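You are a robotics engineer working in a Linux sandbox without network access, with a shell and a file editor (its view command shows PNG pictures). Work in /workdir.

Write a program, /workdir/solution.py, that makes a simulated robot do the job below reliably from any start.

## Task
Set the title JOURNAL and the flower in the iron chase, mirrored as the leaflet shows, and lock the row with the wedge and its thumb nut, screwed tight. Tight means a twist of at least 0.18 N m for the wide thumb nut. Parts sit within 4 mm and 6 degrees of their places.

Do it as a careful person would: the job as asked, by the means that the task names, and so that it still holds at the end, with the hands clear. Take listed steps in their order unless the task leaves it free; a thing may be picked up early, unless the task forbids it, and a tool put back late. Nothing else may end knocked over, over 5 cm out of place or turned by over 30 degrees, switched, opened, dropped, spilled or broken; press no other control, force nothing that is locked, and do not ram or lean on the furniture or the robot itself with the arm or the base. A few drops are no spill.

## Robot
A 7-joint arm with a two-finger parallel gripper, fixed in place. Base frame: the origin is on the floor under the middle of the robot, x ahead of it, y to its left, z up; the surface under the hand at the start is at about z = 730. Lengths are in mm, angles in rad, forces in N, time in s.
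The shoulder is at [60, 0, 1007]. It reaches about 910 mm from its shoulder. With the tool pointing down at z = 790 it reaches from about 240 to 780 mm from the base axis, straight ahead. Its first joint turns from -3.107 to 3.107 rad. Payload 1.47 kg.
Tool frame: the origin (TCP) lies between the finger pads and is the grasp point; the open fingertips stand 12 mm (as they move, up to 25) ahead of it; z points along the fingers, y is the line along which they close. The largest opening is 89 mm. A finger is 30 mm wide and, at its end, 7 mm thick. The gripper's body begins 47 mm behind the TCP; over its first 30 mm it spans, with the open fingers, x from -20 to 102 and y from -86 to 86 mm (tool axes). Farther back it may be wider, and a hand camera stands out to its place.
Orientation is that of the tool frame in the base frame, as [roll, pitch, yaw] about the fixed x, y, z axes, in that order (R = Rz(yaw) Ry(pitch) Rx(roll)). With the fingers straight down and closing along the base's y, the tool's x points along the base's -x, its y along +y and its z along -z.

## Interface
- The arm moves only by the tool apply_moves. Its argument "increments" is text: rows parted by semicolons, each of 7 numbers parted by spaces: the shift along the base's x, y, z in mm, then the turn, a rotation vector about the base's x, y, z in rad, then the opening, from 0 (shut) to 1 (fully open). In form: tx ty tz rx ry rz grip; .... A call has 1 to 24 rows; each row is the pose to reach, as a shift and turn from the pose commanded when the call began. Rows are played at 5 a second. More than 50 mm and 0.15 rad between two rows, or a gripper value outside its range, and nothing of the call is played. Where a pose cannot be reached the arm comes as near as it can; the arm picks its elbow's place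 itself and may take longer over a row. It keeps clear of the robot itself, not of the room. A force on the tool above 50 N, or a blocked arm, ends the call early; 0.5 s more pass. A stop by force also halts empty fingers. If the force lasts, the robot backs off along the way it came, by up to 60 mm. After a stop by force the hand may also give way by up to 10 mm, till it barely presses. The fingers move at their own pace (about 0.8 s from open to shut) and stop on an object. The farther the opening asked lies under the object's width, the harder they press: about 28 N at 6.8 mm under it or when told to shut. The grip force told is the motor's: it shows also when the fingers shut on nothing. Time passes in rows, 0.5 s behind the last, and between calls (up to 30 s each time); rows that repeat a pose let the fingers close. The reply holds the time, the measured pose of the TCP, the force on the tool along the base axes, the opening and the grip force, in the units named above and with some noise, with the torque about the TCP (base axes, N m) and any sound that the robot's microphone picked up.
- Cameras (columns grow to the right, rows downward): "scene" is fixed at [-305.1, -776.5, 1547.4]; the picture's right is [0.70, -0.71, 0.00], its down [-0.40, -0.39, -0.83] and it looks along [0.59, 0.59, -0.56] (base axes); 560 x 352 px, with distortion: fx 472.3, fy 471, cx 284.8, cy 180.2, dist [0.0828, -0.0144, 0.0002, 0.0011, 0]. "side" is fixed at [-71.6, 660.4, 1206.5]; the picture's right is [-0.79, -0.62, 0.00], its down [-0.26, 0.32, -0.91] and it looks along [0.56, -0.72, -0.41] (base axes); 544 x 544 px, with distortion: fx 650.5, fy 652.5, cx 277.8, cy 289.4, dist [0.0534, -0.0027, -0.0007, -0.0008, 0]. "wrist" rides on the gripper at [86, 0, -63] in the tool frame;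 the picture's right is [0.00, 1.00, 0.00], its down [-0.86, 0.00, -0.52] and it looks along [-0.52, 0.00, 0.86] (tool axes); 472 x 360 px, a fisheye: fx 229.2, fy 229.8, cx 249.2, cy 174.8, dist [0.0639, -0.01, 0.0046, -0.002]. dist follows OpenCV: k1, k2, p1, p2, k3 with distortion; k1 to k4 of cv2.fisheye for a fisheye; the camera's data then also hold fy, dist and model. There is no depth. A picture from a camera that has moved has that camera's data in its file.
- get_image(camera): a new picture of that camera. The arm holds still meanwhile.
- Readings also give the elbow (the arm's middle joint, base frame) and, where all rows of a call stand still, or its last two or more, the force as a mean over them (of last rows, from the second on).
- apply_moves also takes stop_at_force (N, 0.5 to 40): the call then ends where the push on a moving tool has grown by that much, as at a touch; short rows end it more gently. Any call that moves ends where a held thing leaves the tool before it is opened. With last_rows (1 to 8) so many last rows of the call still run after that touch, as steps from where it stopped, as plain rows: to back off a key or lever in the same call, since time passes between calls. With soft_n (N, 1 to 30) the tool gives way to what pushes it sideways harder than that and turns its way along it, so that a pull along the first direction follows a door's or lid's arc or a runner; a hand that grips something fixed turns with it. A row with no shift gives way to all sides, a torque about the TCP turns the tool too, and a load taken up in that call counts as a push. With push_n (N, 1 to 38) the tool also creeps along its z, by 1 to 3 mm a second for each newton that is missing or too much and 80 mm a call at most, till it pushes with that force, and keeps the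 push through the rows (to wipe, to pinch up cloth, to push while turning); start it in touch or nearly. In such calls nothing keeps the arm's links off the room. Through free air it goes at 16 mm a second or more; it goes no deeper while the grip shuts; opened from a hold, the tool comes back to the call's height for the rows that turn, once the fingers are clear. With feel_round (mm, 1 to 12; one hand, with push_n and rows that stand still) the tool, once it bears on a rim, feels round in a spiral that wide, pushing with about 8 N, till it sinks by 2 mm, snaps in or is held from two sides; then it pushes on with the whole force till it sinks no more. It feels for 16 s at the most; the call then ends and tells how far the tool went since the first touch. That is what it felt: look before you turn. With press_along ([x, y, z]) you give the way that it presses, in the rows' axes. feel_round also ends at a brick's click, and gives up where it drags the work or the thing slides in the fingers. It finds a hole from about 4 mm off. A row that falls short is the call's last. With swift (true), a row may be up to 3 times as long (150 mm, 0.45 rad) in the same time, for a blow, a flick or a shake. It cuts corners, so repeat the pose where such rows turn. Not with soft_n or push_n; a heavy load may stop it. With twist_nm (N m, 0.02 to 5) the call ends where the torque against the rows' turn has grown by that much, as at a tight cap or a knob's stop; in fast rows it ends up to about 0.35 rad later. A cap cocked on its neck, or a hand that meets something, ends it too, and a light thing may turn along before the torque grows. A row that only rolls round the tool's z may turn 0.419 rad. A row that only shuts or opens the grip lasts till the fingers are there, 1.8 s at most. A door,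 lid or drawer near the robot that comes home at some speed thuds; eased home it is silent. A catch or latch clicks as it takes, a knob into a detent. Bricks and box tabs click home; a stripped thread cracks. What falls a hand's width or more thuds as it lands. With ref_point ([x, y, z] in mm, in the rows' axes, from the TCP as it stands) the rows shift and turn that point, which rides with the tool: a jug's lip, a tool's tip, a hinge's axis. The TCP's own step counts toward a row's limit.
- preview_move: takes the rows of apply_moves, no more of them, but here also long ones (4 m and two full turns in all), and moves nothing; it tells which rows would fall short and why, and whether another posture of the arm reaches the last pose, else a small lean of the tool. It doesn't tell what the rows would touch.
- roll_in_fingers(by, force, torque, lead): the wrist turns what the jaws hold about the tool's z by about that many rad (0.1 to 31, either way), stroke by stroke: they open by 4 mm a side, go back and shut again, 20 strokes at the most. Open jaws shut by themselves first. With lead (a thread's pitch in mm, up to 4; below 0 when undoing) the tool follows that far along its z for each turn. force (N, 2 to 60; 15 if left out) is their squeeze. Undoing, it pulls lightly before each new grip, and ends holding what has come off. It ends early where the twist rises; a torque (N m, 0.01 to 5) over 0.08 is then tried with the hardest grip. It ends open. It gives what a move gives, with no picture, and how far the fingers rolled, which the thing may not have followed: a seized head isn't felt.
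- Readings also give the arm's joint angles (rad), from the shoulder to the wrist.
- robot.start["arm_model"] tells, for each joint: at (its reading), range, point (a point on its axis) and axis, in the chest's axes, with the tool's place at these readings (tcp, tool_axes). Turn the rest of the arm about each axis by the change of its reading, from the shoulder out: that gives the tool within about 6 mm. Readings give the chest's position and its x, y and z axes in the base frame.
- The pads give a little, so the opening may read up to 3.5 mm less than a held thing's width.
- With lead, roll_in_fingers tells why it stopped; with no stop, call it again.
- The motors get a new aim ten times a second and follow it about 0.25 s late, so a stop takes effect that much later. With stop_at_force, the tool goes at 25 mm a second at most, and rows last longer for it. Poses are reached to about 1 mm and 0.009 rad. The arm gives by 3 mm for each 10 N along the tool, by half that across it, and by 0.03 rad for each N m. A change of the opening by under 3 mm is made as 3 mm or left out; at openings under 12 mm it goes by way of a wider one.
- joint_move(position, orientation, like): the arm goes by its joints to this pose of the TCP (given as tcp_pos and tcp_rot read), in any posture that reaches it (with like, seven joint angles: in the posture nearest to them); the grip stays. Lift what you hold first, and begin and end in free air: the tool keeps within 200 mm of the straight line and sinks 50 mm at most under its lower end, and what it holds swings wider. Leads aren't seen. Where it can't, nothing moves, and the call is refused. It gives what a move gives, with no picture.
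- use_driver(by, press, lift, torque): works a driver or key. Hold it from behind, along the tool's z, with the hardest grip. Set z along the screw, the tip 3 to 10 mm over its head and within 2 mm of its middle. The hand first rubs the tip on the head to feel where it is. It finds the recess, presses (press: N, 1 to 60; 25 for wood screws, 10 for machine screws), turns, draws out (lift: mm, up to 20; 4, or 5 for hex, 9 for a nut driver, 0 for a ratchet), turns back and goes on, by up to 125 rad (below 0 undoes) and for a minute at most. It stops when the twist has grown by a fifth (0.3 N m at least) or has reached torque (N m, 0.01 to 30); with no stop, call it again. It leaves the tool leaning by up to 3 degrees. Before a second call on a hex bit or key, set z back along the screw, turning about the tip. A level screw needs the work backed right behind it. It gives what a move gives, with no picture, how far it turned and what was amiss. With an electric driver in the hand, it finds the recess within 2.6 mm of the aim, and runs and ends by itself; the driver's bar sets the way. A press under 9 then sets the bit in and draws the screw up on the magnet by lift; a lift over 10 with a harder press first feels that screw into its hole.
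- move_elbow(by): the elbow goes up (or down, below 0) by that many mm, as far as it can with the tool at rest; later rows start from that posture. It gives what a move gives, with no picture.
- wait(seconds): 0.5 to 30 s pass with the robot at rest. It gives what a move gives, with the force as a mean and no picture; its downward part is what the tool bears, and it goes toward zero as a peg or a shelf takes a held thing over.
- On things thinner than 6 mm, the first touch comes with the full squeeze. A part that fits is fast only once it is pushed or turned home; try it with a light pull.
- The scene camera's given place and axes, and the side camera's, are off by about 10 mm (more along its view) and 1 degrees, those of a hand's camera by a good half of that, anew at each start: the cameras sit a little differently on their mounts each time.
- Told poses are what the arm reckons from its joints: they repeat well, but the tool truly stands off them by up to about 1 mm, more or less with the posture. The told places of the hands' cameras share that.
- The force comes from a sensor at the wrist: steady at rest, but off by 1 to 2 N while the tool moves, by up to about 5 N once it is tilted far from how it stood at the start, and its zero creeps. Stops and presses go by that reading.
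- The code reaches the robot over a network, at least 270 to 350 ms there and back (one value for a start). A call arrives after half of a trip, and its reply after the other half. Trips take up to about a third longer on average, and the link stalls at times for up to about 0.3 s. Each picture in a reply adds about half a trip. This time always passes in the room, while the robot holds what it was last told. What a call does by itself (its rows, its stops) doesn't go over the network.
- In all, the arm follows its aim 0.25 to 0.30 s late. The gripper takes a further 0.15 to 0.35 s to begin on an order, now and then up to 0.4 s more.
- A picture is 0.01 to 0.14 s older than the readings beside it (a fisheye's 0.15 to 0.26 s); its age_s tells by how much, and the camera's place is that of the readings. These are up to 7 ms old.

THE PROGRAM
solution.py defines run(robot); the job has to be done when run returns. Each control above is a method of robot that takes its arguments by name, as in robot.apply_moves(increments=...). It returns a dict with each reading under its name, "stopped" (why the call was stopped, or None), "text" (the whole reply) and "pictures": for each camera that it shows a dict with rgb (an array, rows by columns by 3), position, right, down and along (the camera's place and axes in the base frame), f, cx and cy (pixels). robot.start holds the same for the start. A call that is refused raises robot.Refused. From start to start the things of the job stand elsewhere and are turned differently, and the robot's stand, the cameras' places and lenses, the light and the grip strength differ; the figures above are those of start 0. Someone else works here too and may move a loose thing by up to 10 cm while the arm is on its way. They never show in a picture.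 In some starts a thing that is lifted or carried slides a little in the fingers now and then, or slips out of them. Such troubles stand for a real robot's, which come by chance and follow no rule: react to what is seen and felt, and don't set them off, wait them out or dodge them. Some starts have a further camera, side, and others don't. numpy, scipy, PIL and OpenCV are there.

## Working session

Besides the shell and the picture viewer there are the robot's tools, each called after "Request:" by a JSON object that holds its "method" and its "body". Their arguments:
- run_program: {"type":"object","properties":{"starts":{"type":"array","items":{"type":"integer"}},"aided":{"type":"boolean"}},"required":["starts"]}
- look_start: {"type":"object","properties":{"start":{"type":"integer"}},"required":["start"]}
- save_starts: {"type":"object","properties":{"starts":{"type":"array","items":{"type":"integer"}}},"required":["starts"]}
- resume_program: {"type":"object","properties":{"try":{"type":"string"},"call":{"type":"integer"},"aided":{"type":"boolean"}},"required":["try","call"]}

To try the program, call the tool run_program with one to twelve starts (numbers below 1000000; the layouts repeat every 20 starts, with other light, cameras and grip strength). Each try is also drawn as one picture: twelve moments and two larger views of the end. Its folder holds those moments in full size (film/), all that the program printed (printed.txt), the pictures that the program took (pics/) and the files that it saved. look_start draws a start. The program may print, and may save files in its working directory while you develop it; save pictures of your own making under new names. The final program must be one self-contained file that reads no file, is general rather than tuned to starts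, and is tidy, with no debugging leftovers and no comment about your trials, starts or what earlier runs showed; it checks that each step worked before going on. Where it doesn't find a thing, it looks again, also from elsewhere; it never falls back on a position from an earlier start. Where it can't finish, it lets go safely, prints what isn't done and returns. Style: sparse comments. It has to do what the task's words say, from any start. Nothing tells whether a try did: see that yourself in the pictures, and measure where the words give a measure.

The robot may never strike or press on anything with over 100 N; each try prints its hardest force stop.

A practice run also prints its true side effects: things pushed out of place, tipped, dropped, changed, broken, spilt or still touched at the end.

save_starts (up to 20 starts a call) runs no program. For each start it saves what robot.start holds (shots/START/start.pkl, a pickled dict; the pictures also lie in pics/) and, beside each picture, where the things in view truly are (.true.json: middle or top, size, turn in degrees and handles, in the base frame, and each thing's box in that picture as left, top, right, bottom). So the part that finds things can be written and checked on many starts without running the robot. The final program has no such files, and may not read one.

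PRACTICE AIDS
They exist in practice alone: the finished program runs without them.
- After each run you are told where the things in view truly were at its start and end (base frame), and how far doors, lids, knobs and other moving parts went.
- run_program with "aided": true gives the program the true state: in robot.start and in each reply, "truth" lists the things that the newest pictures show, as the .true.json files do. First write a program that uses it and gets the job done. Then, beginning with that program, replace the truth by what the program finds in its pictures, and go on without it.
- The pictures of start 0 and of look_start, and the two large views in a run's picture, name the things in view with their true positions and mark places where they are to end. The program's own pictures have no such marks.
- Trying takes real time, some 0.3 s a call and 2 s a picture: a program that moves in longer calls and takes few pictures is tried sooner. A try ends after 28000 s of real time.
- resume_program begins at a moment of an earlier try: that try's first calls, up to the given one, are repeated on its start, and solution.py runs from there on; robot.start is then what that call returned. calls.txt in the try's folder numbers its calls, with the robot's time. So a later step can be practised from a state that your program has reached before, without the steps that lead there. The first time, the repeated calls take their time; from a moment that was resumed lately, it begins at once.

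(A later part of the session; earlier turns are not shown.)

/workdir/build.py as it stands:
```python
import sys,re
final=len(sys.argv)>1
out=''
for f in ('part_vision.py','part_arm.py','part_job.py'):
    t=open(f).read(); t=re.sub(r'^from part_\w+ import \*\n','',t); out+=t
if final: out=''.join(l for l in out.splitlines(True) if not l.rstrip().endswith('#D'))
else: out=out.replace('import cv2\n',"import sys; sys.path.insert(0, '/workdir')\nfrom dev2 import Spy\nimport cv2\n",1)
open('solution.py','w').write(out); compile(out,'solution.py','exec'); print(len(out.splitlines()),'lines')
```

```bash
cd /workdir && wc -l part_*.py build.py dev2.py && cat part_vision.py
```

```text
  141 part_arm.py
  504 part_job.py
  478 part_vision.py
    8 build.py
   23 dev2.py
 1154 total
"""Sets JOURNAL and the flower in the iron chase and locks the row with the wedge and its thumb nut."""
import cv2
import numpy as np
from scipy import ndimage
from scipy.optimize import least_squares
from scipy.spatial.transform import Rotation

PI = np.pi
ROW = ['J', 'O', 'U', 'R', 'N', 'A', 'L', 'flower']

# Heights above the table, and places along the chase (its x points to the closed end), in mm.
TRAY_FLOOR, CHASE_FLOOR, LOW_WALL, HIGH_WALL, STUD_TOP = 4.0, 10.0, 14.0, 22.0, 29.0
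CLOSED_END, STUD_X = 124.3, -105.2
BODY = 30.0


# ---------------------------------------------------------------- geometry

def wrap(angle):
    return (angle + PI) % (2 * PI) - PI


def unit(v):
    return v / (np.linalg.norm(v, axis=-1, keepdims=True) + 1e-12)


def direction(angle):
    return np.array([np.cos(angle), np.sin(angle), 0.0])


def turn(vector):
    return Rotation.from_rotvec(vector).as_matrix()


class Pose:
    def __init__(self, p=(0, 0, 0), R=np.eye(3)):
        self.p, self.R = np.array(p, float), R

    def __call__(self, points):
        return np.asarray(points, float) @ self.R.T + self.p

    def __matmul__(self, other):
        return Pose(self(other.p), self.R @ other.R)

    def inverse(self):
        return Pose(-self.p @ self.R, self.R.T)

    def nudged(self, step):
        return self @ Pose(step[:3], turn(step[3:]))

    def shifted(self, by):
        return Pose(self.p + by, self.R)

    def at_height(self, z):
        return Pose([*self.p[:2], z], self.R)

    @property
    def yaw(self):
        return np.arctan2(self.R[1, 0], self.R[0, 0])

    @property
    def lean(self):
        return np.arccos(min(1.0, abs(self.R[2, 2])))


def level(x, y, z, yaw):
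    return Pose([x, y, z], turn([0, 0, yaw]))


def hits(origins, rays, boxes, nearest=0.0, farthest=np.inf):
    """Which rays meet one of the boxes (rows of x0, x1, y0, y1, z0, z1)?"""
    rays = np.where(abs(rays) < 1e-9, 1e-9, rays)[..., None, :]
    origins = origins[..., None, :]
    a, b = (boxes[:, 0::2] - origins) / rays, (boxes[:, 1::2] - origins) / rays
    enter, leave = np.minimum(a, b).max(-1), np.maximum(a, b).min(-1)
    return ((leave > enter) & (leave > nearest) & (enter < farthest)).any(-1)


def fingertip(gap):
    """How far the fingertips stand ahead of the TCP at this opening."""
    return float(np.interp(gap, [0, 14, 30, 40, 50, 70, 89], [24.4, 25.4, 25.2, 24.2, 23.0, 19.0, 12.4]))


# ---------------------------------------------------------------- shapes of the parts

def circle(radius, count):
    normals = np.array([direction(a) for a in np.arange(count) * 2 * PI / count])
    return radius * normals, np.cross([0, 0, 1], normals), normals


def line(a, b, normal, step):
    a, b = np.array(a, float), np.array(b, float)
    count = max(2, int(np.linalg.norm(b - a) / step))
    points = a + (np.arange(count)[:, None] + 1) / (count + 1) * (b - a)
    return points, np.tile(unit(b - a), (count, 1)), np.tile(unit(np.array(normal, float)), (count, 1))


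def join(edges):
    return tuple(np.vstack(part) for part in zip(*edges))


def silhouette(boxes, eye, step):
    """Points, tangents and outward normals of the boxes' level edges that stand out against the background."""
    edges = []
    for x0, x1, y0, y1, z0, z1 in boxes:
        for z, up in ((z0, -1), (z1, 1)):
            edges += [line((x0, y, z), (x1, y, z), (0, out, up), step) for y, out in ((y0, -1), (y1, 1))]
            edges += [line((x, y0, z), (x, y1, z), (out, 0, up), step) for x, out in ((x0, -1), (x1, 1))]
    points, tangents, normals = join(edges)
    across = unit(np.cross(tangents, points - eye))
    across *= np.sign((across * normals).sum(1))[:, None]
    keep = np.ones(len(points), bool)
    for margin in (0.05, 2.0):
        keep &= ~hits(eye, points + margin * across - eye, boxes)
    return points[keep], tangents[keep], across[keep]


def arc(x, y, radius, start, end):
    return [(x + radius * np.cos(a), y + radius * np.sin(a)) for a in np.radians(np.linspace(start, end, 13))]


class Block:
    """A type block. Its origin is the middle of the face; y is up in the mirrored glyph."""
    height, depth, channel = 22.0, BODY, 'wood'
    grip_point = (0, 0, -7.5)

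    def __init__(self, name, width, strokes, pen=2.15, symmetric=False):
        self.name, self.width, self.symmetric = name, width, symmetric
        x, y = np.meshgrid(np.arange(-80, 81) * 0.2, np.arange(-80, 81) * 0.2)
        grid = np.stack([x, y], -1)
        self.clear = np.full(x.shape, np.inf)
        for stroke in map(np.array, strokes):
            for a, b in zip(stroke, stroke[1:]):
                t = np.clip((grid - a) @ (b - a) / ((b - a) @ (b - a) + 1e-9), 0, 1)
                self.clear = np.minimum(self.clear, np.linalg.norm(grid - a - t[..., None] * (b - a), axis=-1) - pen)
        contours, _ = cv2.findContours((self.clear < 0).astype(np.uint8), cv2.RETR_LIST, cv2.CHAIN_APPROX_NONE)
        j, i = np.vstack(contours)[::5, 0].T
        dy, dx = np.gradient(ndimage.gaussian_filter(self.clear, 2), 0.2)
        normals = np.stack([dx[i, j], dy[i, j], 0 * i], 1)
        smooth = np.linalg.norm(normals, axis=1) > 0.93
        normals = unit(normals)
        points = np.stack([x[i, j], y[i, j], 0 * i], 1) - self.clear[i, j][:, None] * normals
        self.outline = points[smooth], np.cross([0, 0, 1], normals[smooth]), normals[smooth]

    def edges(self, eye):
        """The glyph stands 1 mm proud: its foot shows on the near side, its top on the far side."""
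        points, tangents, normals = self.outline
        far = (normals * (eye - points)).sum(1) < 0
        return points + np.outer(far, [0, 0, 1]), tangents, normals

    def face(self, blur=0.9):
        """Points 1 mm apart on the face, and how much bare wood shows at each."""
        columns = int(self.width - 1.6) // 2
        x, y = np.meshgrid(np.arange(-columns, columns + 1.0), np.arange(-14, 15.0))
        bare = ndimage.gaussian_filter((self.clear > 0).astype(np.float32), blur / 0.2)
        return np.stack([x, y, 0 * x + 0.5], -1), bare[(80 + 5 * y).astype(int), (80 + 5 * x).astype(int)]


class Wedge:
    """Its origin is the top of the hole; x points to the end that meets the row."""
    name, height, width, depth, channel, symmetric = 'wedge', 12.0, 61.0, BODY, 'colour', False
    grip_point = (12, 0, -6)
    boxes = np.array([[-18.5, 42.5, -15, 15, -12, 0]])

    def edges(self, eye):
        return join([silhouette(self.boxes, eye, 2.5), circle(3.5, 28)])


class Nut:
    """Its origin is the top of the hole."""
    name, height, width, depth, channel, symmetric = 'nut', 10.0, 25.6, 25.6, 'colour', True
    grip_point = (0, 0, -7.5)

    def edges(self, eye):
        points, tangents, normals = circle(12.4, 48)
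        far = normals @ unit(eye) < 0.1
        return join([(points[far], tangents[far], normals[far]), circle(3.3, 28)])


class Chase:
    """Its origin is on the table under its middle."""
    name, channel = 'chase', 'wood'
    boxes = np.array([[-61.9, 136, -36, 36, 4, HIGH_WALL], [-124.3, -61.9, -36, 36, 4, LOW_WALL],
                      [-136, -124.3, -36, 36, 4, 18]])

    def edges(self, eye):
        """The outline, without the middle of a far end, which the parts may hide."""
        edges = silhouette(self.boxes, eye, 3.0)
        x, y, _ = edges[0].T
        hidden = (abs(y) < 22) & (x * (x - eye[0]) > 0)
        return tuple(values[~hidden] for values in edges)


CAP = 10.85
BLOCKS = {block.name: block for block in (
    Block('J', 16.8, [[(-4.45, CAP)] + arc(0, -6.4, 4.45, 180, 360) + [(4.45, -5.9)]]),
    Block('O', 24.0, [arc(0, 2.8, 8.05, 0, 180) + arc(0, -2.8, 8.05, 180, 360) + [(8.05, 2.8)]], symmetric=True),
    Block('U', 22.7, [[(-7.45, CAP)] + arc(0, -3.4, 7.45, 180, 360) + [(7.45, CAP)]]),
    Block('R', 21.7, [[(6.9, -CAP), (6.9, CAP)] + arc(-1.3, 5.45, 5.4, 90, 270) + [(6.9, 0.05)],
                      [(0.3, 0), (-6.9, -CAP)]]),
    Block('N', 25.0, [[(-8.7, CAP), (-8.7, -CAP), (8.7, CAP), (8.7, -CAP)]], symmetric=True),
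    Block('A', 26.4, [[(-9.3, -CAP), (0, CAP), (9.3, -CAP)], [(-6.5, -4.3), (6.5, -4.3)]]),
    Block('L', 19.2, [[(5.65, CAP), (5.65, -CAP), (-5.65, -CAP)]]),
    Block('flower', 28.0, [[petal, petal] for petal in ((6.9, 0), (-6.9, 0), (0, 6.9), (0, -6.9))], 4.7, True),
    Block('E', 20.4, [[(-6.1, CAP), (6.1, CAP), (6.1, -CAP), (-6.1, -CAP)], [(6.1, 0), (-3.7, 0)]]),
    Block('T', 18.0, [[(-5.1, CAP), (5.1, CAP)], [(0, CAP), (0, -CAP)]]),
    Block('K', 26.7, [[(9.5, CAP), (9.5, -CAP)], [(-9.5, CAP), (9.5, -2)], [(2.5, 2.5), (-9.5, -CAP)]]))}
WEDGE, NUT, CHASE = Wedge(), Nut(), Chase()


# ---------------------------------------------------------------- the hand camera

MOUNT = Pose([86, 0, -63], Rotation.from_matrix([[0, -0.856, -0.517], [1, 0, 0], [0, -0.517, 0.856]]).as_matrix())
WOODINESS = np.float32([0.5, 1.0, -0.8])


class Picture:
    def __init__(self, data, gap, correction):
        self.data, self.gap = data, gap
        axes = np.array([data['right'], data['down'], data['along']]).T
        self.told = Pose(data['position'], Rotation.from_matrix(axes).as_matrix())
        self.tool = self.told @ MOUNT.inverse()
        self.correct(correction)
        self.rgb = np.asarray(data['rgb'], np.float32)
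        soft = cv2.GaussianBlur(self.rgb, (0, 0), 0.6)
        self.channels = {'wood': (soft @ WOODINESS)[..., None], 'colour': np.log(soft + 15)}
        self.usable = self._usable()

    def correct(self, correction):
        self.camera = self.told.nudged(correction)
        self.eye = self.camera.p

    def _usable(self):
        """The pixels inside the lens's circle that the gripper leaves free."""
        height, width = self.rgb.shape[:2]
        pixels = np.stack(np.meshgrid(np.arange(width), np.arange(height)), -1)
        rays = self.rays(pixels[::2, ::2])
        inner, tip = self.gap / 2, fingertip(self.gap)
        boxes = [[-45, 45, -90, 90, -200, -42]]
        for y0, y1 in ((inner - 0.5, inner + 13), (-inner - 13, -inner + 0.5)):
            boxes += [[-17, 17, y0, y1, -60, tip + 1.5]]
        for y0, y1 in ((inner - 6, 100), (-100, -inner + 6)):
            boxes += [[-22, 22, y0, y1, -100, tip - 45]]
        free = ~hits(self.tool.inverse()(self.eye), rays @ self.tool.R, np.array(boxes))
        free &= rays @ self.camera.R[:, 2] > np.cos(0.98)
        free = cv2.resize(free.astype(np.uint8), (width, height), interpolation=cv2.INTER_NEAREST)
        return cv2.erode(free, np.ones((5, 5), np.uint8), borderValue=0).astype(np.float32)

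    def _stretch(self, angle):
        k, q = self.data['dist'], angle * angle
        return 1 + q * (k[0] + q * (k[1] + q * (k[2] + q * k[3])))

    def project(self, points):
        d, v = self.data, (np.asarray(points, float) - self.eye) @ self.camera.R
        radius = np.hypot(v[..., 0], v[..., 1]) + 1e-9
        angle = np.minimum(np.arctan2(radius, v[..., 2]), 1.5)
        scale = angle * self._stretch(angle) / radius
        return np.stack([d['f'] * scale * v[..., 0] + d['cx'], d['fy'] * scale * v[..., 1] + d['cy']], -1)

    def rays(self, pixels):
        d = self.data
        a, b = (pixels[..., 0] - d['cx']) / d['f'], (pixels[..., 1] - d['cy']) / d['fy']
        angle = radius = np.hypot(a, b) + 1e-9
        for _ in range(6):
            angle = radius / self._stretch(angle)
        return np.stack([a / radius * np.sin(angle), b / radius * np.sin(angle), np.cos(angle)], -1) @ self.camera.R.T

    def read(self, image, points):
        """The image's values where these points of the room show."""
        pixels = self.project(points).astype(np.float32)
        flat = pixels if pixels.ndim == 3 else pixels.reshape(1, -1, 2)
        values = cv2.remap(image, flat[..., 0], flat[..., 1], cv2.INTER_LINEAR)
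        return values.reshape(pixels.shape[:-1] + values.shape[2:])

    def shows(self, points):
        return self.read(self.usable, points) > 0.99


def plane(pose, half_x, half_y, step):
    """A grid of points in the pose's xy plane."""
    nx, ny = int(half_x / step), int(half_y / step)
    x, y = np.meshgrid(np.arange(-nx, nx + 1) * step, np.arange(-ny, ny + 1) * step)
    return pose(np.stack([x, y, 0 * x], -1))


def find_edges(picture, part, pose, reach):
    """Looks for the part's edges within reach (px) of where the pose puts them."""
    points, tangents, normals = part.edges(pose.inverse()(picture.eye))
    seen = picture.shows(pose(points))
    points, tangents, normals = points[seen], tangents[seen], normals[seen]
    pixels = picture.project(pose(points))
    along = unit(picture.project(pose(points + 0.1 * tangents)) - pixels)
    out = along[:, ::-1] * [1, -1]
    out *= np.sign(((picture.project(pose(points + 0.1 * normals)) - pixels) * out).sum(1))[:, None]
    offsets = np.arange(-reach - 1, reach + 1.01, 0.25)
    spots = (pixels[:, None, None] + offsets[:, None, None] * out[:, None, None]
             + np.array([-0.8, 0, 0.8])[:, None] * along[:, None, None])
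    image = picture.channels[part.channel]
    profile = np.stack([ndimage.map_coordinates(layer, [spots[..., 1], spots[..., 0]], order=1, mode='nearest').mean(2)
                        for layer in image.transpose(2, 0, 1)], -1)
    slope = profile[:, 6:] - profile[:, :-6]
    slope = slope[..., 0] if part.channel == 'wood' else np.linalg.norm(slope, axis=-1)
    slope = ndimage.gaussian_filter1d(slope, 1.5, axis=1, mode='nearest')
    peak = slope.argmax(1)
    inner = np.clip(peak, 1, slope.shape[1] - 2)
    before, top, after = (slope[np.arange(len(peak)), inner + k] for k in (-1, 0, 1))
    offset = offsets[inner + 3] + 0.125 * (before - after) / np.minimum(before - 2 * top + after, -1e-9)
    found = (peak == inner) & (top > (2.5 if part.channel == 'wood' else 0.03))
    return points, pixels + np.clip(offset, -reach - 1, reach + 1)[:, None] * out, out, found


ON_TABLE = (10, 10, 0, 0, 0, 0.2)


def fit(picture, part, pose, reaches=(3, 2, 1.5), freedom=ON_TABLE):
    """Fits the pose to the edges. Returns it, the share of edge points that agree, and its uncertainty."""
    freedom = np.array(freedom, float)
    state = np.zeros(6)
    for reach in reaches:
        points, targets, out, found = find_edges(picture, part, pose.nudged(state * freedom), reach)
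        if found.sum() < 12:
            return pose, 0.0, freedom
        errors = [((picture.project(pose.nudged((state + step) * freedom)(points)) - targets) * out).sum(1)
                  for step in np.vstack([np.zeros(6), 1e-3 * np.eye(6)])]
        error, slopes = errors[0], (np.array(errors[1:]) - errors[0]).T / 1e-3
        for scale in (0.6, 0.35, 0.25, 0.25):
            weight = found / (1 + (error / (scale * reach)) ** 2)
            normal = slopes.T @ (weight[:, None] * slopes) + np.eye(6)
            step = -np.linalg.solve(normal, slopes.T @ (weight * error) + state)
            state, error = state + step, error + slopes @ step
    doubt = freedom * np.sqrt(np.diag(np.linalg.inv(normal)))
    return pose.nudged(state * freedom), float(np.mean(found & (abs(error) < 0.8))), doubt


def peaks(score, least, spacing, most):
    rows, columns = np.nonzero((score == ndimage.maximum_filter(score, spacing)) & (score > least))
    return sorted(zip(rows, columns), key=lambda place: -score[place])[:most]


def likeness(picture, block, pose):
    """How well the picture shows this block's face at this pose, from 0 to 1."""
    points, bare = block.face(max(0.6, np.linalg.norm(pose.p - picture.eye) / 220))
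    points = pose(points)
    seen = picture.shows(points)
    if seen.mean() < 0.8:
        return 0.0
    values, bare = picture.read(picture.channels['wood'], points)[seen], bare[seen]
    wood, ink = (np.median(picture.read(picture.rgb, points)[seen][where], 0) + 1 for where in (bare > 0.7, bare < 0.3))
    redness = ink[0] / ink[1] * wood[1] / wood[0]
    if (redness > 1.35) != (block.name == 'flower') or not 0.85 < wood[0] / wood[1] < 1.6 or values.std() < 2:
        return 0.0
    flaws = [wood[2] / wood[1] - 0.9, (ink @ WOODINESS) / max(wood @ WOODINESS, 1) - 0.68, 0.85 - redness]
    return float(np.corrcoef(values, bare)[0, 1] - np.maximum(flaws, 0).sum())


def find_blocks(picture, middle, half, blocks, yaws):
    """Searches a square around middle (at the height of the faces). Returns (likeness, block, pose), best first."""
    guesses = []
    faces = [(block, block.face(1.1)[1]) for block in blocks]
    for yaw in yaws:
        points = plane(level(*middle, yaw), half + 15, half + 15, 1.0)
        seen = picture.shows(points) & (unit(points - picture.eye)[..., 2] < -0.5)
        seen = cv2.blur(seen.astype(np.float32), (17, 25)) > 0.85
        image = picture.read(picture.channels['wood'], points)
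        image = image + np.float32(2) * (np.indices(image.shape).sum(0) % 2).astype(np.float32)
        for block, face in faces:
            rows, columns = face.shape[0] // 2, face.shape[1] // 2
            inside = np.s_[rows:-rows, columns:-columns]
            score = cv2.matchTemplate(image, face, cv2.TM_CCOEFF_NORMED) * seen[inside]
            if score.max() > 0.55:
                guesses += [(score[place], block, level(*points[inside][place], yaw)) for place in peaks(score, 0.55, 9, 3)]
    results, tried = [], []
    for _, block, pose in sorted(guesses, key=lambda guess: -guess[0]):
        near = [other for other, place in tried if np.linalg.norm(place - pose.p) < 12]
        if block in near or len(near) > 2 or len(tried) > 60:
            continue
        tried.append((block, pose.p))
        pose, share, _ = fit(picture, block, pose)
        if share > 0.6:
            results.append((likeness(picture, block, pose), block, pose))
    kept = []
    for result in sorted(results, key=lambda result: -result[0]):
        if result[0] > 0.72 and all(np.linalg.norm(result[2].p - other[2].p) > 15 for other in kept):
            kept.append(result)
    return kept


def dark_holes(picture, middle, half):
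    points = plane(level(*middle, 0), half + 10, half + 10, 0.7)
    image = np.log(picture.read(picture.rgb.max(2), points) + 8)
    image = cv2.GaussianBlur(image, (0, 0), 1.8)
    around = np.min([np.roll(image, np.round(10 * direction(a)[:2]).astype(int), (0, 1))
                     for a in np.arange(10) * PI / 5], 0)
    seen = cv2.erode(picture.shows(points).astype(np.uint8), np.ones((15, 15), np.uint8), borderValue=0)
    return [points[place] for place in peaks((around - image) * seen, 0.12, 9, 12)]


def find_holed(picture, part, middle, half, yaws):
    """Searches for the wedge or the nut by its hole. Returns the pose, or None."""
    best, best_share = None, 0.6
    for hole in dark_holes(picture, middle, half):
        ring = picture.read(picture.rgb, hole + circle(7.5, 16)[0])
        red, green, blue = np.median(ring, 0) + 1
        if (blue < 0.52 * green and green < 1.1 * red) != (part is NUT) or green > 1.12 * red:
            continue
        poses = [level(*hole, yaw) for yaw in (yaws if part is WEDGE else yaws[:1])]
        pose, share, _ = fit(picture, part, max(poses, key=lambda pose: edge_contrast(picture, part, pose)))
        if share > best_share and edge_contrast(picture, part, pose) > 0.12:
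            best, best_share = pose, share
    return best


def edge_contrast(picture, part, pose):
    points, _, normals = part.edges(pose.inverse()(picture.eye))
    inside, outside = (picture.read(picture.channels['colour'], pose(points + k * normals)) for k in (-2, 2))
    return np.minimum(np.linalg.norm(inside - outside, axis=1), 0.4) @ picture.shows(pose(points)) / len(points)


def find_chase(pictures, middle, half):
    """Searches for an iron frame of the chase's size. Returns the score and a pose, which may be end for end."""
    step = 2.5
    points = plane(level(*middle, 0), half + 150, half + 150, step)
    iron, steepest = np.zeros(points.shape[:2], np.float32), np.full(points.shape[:2], 0.45)
    for picture in pictures:
        rgb = picture.read(picture.rgb, points)
        warmth = (rgb[..., :2].max(-1) - rgb[..., 2]) / (rgb.sum(-1) + 10)
        steep = -unit(points - picture.eye)[..., 2] * picture.shows(points)
        better = steep > steepest
        if better.any():
            cold = np.clip((np.percentile(warmth[steep > 0.45], 70) - warmth - 0.11) / 0.04, -1, 1)
            iron[better], steepest[better] = cold[better], steep[better]
    best = 0.0, None
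    grid = plane(Pose(), 155, 155, step)
    for yaw in np.radians(np.arange(0, 180, 3)):
        x, y = abs(level(0, 0, 0, -yaw)(grid)[..., :2]).transpose(2, 0, 1)
        beyond = np.maximum(x - 136, y - 36)
        kernel = np.zeros(x.shape, np.float32)
        for zone, weight in (((beyond < -2) & (beyond > -16), 0.5), ((beyond > 3) & (y > 39) & (beyond < 14), -0.35),
                             ((beyond > 3) & (y <= 39) & (beyond < 14), -0.15)):
            kernel[zone] = weight / zone.sum()
        score = cv2.filter2D(iron, -1, kernel, borderType=cv2.BORDER_CONSTANT)
        place = np.unravel_index(score.argmax(), score.shape)
        if score[place] > best[0]:
            best = float(score[place]), level(*points[place], yaw)
    return best


def stud_gleam(picture, chase):
    """How much brighter than the iron around it the place of the stud is; None if that is out of view."""
    axis = [[STUD_X, 0, z] for z in np.linspace(CHASE_FLOOR + 4, STUD_TOP, 12)]
    stud, around = (chase(np.vstack([circle(r, 8)[0] + point for r in radii for point in axis]))
                    for radii in ((0.7, 2), (7, 9)))
    if not picture.shows(stud).all():
        return None
    light = picture.rgb.mean(2)
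    return np.percentile(picture.read(light, stud), 90) / (np.percentile(picture.read(light, around), 70) + 3)


def calibrate(sightings, correction, face_z):
    """Finds the camera's true seat on the hand, and the faces' height, from blocks seen in several pictures."""
    pictures = list({id(picture): picture for picture, _, _ in sightings}.values())
    names = sorted({name for _, name, _ in sightings})
    places = [np.median([pose.p[:2] for _, other, pose in sightings if other == name], 0) for name in names]
    pixels = [picture.project(pose([0, 0, 0.5])) for picture, _, pose in sightings]

    def miss(x):
        blocks, play = x[7:7 + 2 * len(names)].reshape(-1, 2), x[7 + 2 * len(names):].reshape(-1, 3)
        for picture in pictures:
            picture.correct(x[:6])
        errors = [picture.project([*blocks[names.index(name)], x[6] + 0.5] + play[pictures.index(picture)]) - pixel
                  for (picture, name, _), pixel in zip(sightings, pixels)]
        return np.concatenate([np.ravel(errors) / 0.2, play.ravel() / 0.25, x[:3] / 10, x[3:6] / 0.02])

    start = np.concatenate([correction, [face_z], *places, np.zeros(3 * len(pictures))])
    solution = least_squares(miss, start, loss='soft_l1', f_scale=1.5, x_scale='jac')
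    solution = least_squares(miss, solution.x, loss='cauchy', f_scale=2.0, x_scale='jac')
    scatter = 0.2 * np.percentile(abs(miss(solution.x)[:2 * len(sightings)]), 85)
    return solution.x[:6], solution.x[6], scatter
```

```bash
cd /workdir && cat part_arm.py && cat build.py dev2.py
```

```text
from part_vision import *


# ---------------------------------------------------------------- the arm

FULL_OPENING = 89.0
ARM_LENGTH, WRIST_OFFSET, HAND_LENGTH = 636.0, 76.0, 247.0


class Setback(Exception):
    """A step has not worked."""


class Stance:
    """A tool pose with the fingers down: the heading is the camera's side, a tilt raises the camera."""

    def __init__(self, p, heading, tilt=0.0):
        self.p, self.heading, self.tilt = np.array(p, float), heading, tilt
        self.pose = Pose(p, turn([0, 0, heading]) @ np.diag([1.0, -1, -1]) @ turn([0, tilt, 0]))

    @staticmethod
    def of(pose, rough_heading):
        heading = np.arctan2(pose.R[0, 1], -pose.R[1, 1])
        return Stance(pose.p, rough_heading + wrap(heading - rough_heading), np.arctan2(pose.R[2, 0], -pose.R[2, 2]))

    def shifted(self, by):
        return Stance(self.p + by, self.heading, self.tilt)

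    def raised(self, by):
        return self.shifted([0, 0, by])

    def at_height(self, z):
        return self.raised(z - self.p[2])

    def turned(self, angle, about):
        return Stance(about + turn([0, 0, angle]) @ (self.p - about), self.heading + angle, self.tilt)

    def toward(self, other, share):
        return Stance(self.p + share * (other.p - self.p), self.heading + share * (other.heading - self.heading),
                      self.tilt + share * (other.tilt - self.tilt))


def azimuth(p):
    return np.arctan2(p[1], p[0])


def distance(a, b):
    return float(np.hypot(a[0] - b[0], a[1] - b[1]))


class Arm:
    def __init__(self, robot):
        self.robot, self.correction = robot, np.zeros(6)
        self.shoulder = np.add(robot.start['chest position'], robot.start['arm_model']['point'][0])
        self.read(robot.start)
        self.aim, self.trust, self.opening = self.stance, 1, self.width

    def read(self, reply):
        self.stopped, self.width = reply.get('stopped'), reply['gripper_width']
        self.force, self.torque = np.array(reply['wrist_force']), np.array(reply['wrist_torque'])
        self.joints = np.array(reply['joint angles'])
        pose = Pose(reply['tcp_pos'], Rotation.from_euler('xyz', reply['tcp_rot']).as_matrix())
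        self.stance = Stance.of(pose, azimuth(pose.p) - self.joints[6])

    def overreach(self, stance):
        axis = stance.pose.R[:, 2]
        wrist = stance.p - HAND_LENGTH * axis - self.shoulder
        return np.hypot(np.linalg.norm(np.cross(wrist, axis)) - WRIST_OFFSET, wrist @ axis) - ARM_LENGTH

    def within_reach(self, stance):
        while self.overreach(stance) > 0:
            stance = stance.shifted(-3 * direction(azimuth(stance.p - self.shoulder)))
        return stance

    def play(self, stances, **options):
        """Plays rows, and keeps track of the commanded pose, which the readings show only roughly."""
        rows = []
        for stance in stances:
            spin = Rotation.from_matrix(stance.pose.R @ self.aim.pose.R.T).as_rotvec()
            numbers = [*(stance.p - self.aim.p), *spin, np.clip(self.opening / FULL_OPENING, 0, 1)]
            rows.append(' '.join(f'{number:.4f}' for number in numbers))
        self.read(self.robot.apply_moves(increments=';'.join(rows), **options))
        last = stances[-1]
        seen = Stance.of(self.stance.pose, self.stance.heading if self.stopped else last.heading)
        off = np.linalg.norm(seen.p - last.p) + 60 * np.hypot(seen.heading - last.heading, seen.tilt - last.tilt)
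        if self.stopped or off > 4:
            self.aim, self.trust = seen, 1
            return False
        self.trust = min(self.trust + 1, 8)
        self.aim = last.toward(seen, 1 / self.trust if np.linalg.norm(self.force) < 3 else 0)
        return True

    def glide(self, *targets, step=40.0, **options):
        """Goes in straight lines. Returns False where the robot stopped short."""
        path, start = [], self.aim
        for target in targets:
            swing = np.hypot(target.heading - start.heading, target.tilt - start.tilt)
            count = int(np.ceil(max(np.linalg.norm(target.p - start.p) / step, swing / 0.13) - 1e-3))
            path += [start.toward(target, (k + 1) / count) for k in range(count)]
            start = target
        path.append(start)
        return all(self.play(path[k:k + 24], **options) or (not self.stopped and k + 24 < len(path))
                   for k in range(0, len(path), 24))

    def move(self, *targets, step=40.0):
        if not self.glide(*targets, step=step) and (self.stopped or not self.glide(targets[-1], step=step)):
            raise Setback(self.stopped or 'the arm fell short')

    def feel(self, target, step=0.8, force=3.5):
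        """Creeps to the target. Returns False at a touch."""
        return self.glide(target, step=step, stop_at_force=force)

    def grip(self, opening):
        self.opening = opening
        self.play([self.aim] * 3)

    def roll(self, angle, torque):
        """Screws down. Returns True where the twist rose to the torque."""
        self.read(self.robot.roll_in_fingers(by=angle, force=60, torque=torque, lead=1.0))
        self.aim, self.trust, self.opening = self.stance, 1, self.width
        return 'torque asked' in (self.stopped or '')

    def unwind(self, stance):
        """Goes by the joints, into the posture with the elbow up."""
        bearing = azimuth(stance.p)
        self.read(self.robot.joint_move(
            position=stance.p.tolist(), orientation=Rotation.from_matrix(stance.pose.R).as_euler('xyz').tolist(),
            like=[bearing, 0, 0, 1.9, 0, 1.2, wrap(bearing - stance.heading)]))
        self.aim, self.trust = self.stance, 1

    def look(self):
        picture = Picture(self.robot.get_image(camera='wrist')['pictures']['wrist'], self.width, self.correction)
        self.bias = picture.tool.p - self.stance.p
        return picture

    def as_seen(self):
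        """The tool's pose in the camera's reckoning, which differs a little from the readings."""
        return self.stance.pose.shifted(self.bias)

    def stance_for(self, pose):
        return Stance.of(pose.shifted(-self.bias), self.aim.heading)
import sys,re
final=len(sys.argv)>1
out=''
for f in ('part_vision.py','part_arm.py','part_job.py'):
    t=open(f).read(); t=re.sub(r'^from part_\w+ import \*\n','',t); out+=t
if final: out=''.join(l for l in out.splitlines(True) if not l.rstrip().endswith('#D'))
else: out=out.replace('import cv2\n',"import sys; sys.path.insert(0, '/workdir')\nfrom dev2 import Spy\nimport cv2\n",1)
open('solution.py','w').write(out); compile(out,'solution.py','exec'); print(len(out.splitlines()),'lines')
import pickle, numpy as np
np.set_printoptions(precision=2, suppress=True, linewidth=200)
class Spy:
    """wraps the robot, keeps truth and a log"""
    def __init__(s, robot):
        s._r = robot; s.start = robot.start; s.Refused = robot.Refused; s.th = {}; s.log = []; s.n = 0; s.last = robot.start; s._take(robot.start)
    def _take(s, o):
        for t in o.get('truth') or []:
            k = t['name'].replace('letter ', '').replace(' block', '').split()[-1]
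            s.th[{'ornament': 'flower'}.get(k, k.upper() if len(k) == 1 else k)] = t
    def __getattr__(s, name):
        f = getattr(s._r, name)
        def call(**kw):
            o = f(**kw); s.n += 1; s._take(o)
            if 'tcp_pos' in o: s.last = o
            if name == 'get_image':
                s.log.append(dict(n=s.n, pic=list(o['pictures'].values())[0], truth=dict(s.th), gap=s.last['gripper_width'], o={k: v for k, v in s.last.items() if k not in ('pictures', 'truth')}))
            return o
        return call
    def say(s, tag=''):
        o = s.last
        print(s.n, tag, 't', o['clock'], 'p', o['tcp_pos'], o['tcp_rot'], 'F', o['wrist_force'], 'T', o['wrist_torque'], 'w', o['gripper_width'], o['gripper_force'], 'j7', o['joint angles'][6], o['stopped'] or '', [l for l in o['text'].split('\n') if not l.startswith(('clock', 'tcp', 'wrist', 'gripper', 'joint', 'elbow', 'chest', 'stopped'))] or '')
    def save(s): pickle.dump(s.log, open('log.pkl', 'wb'))
```

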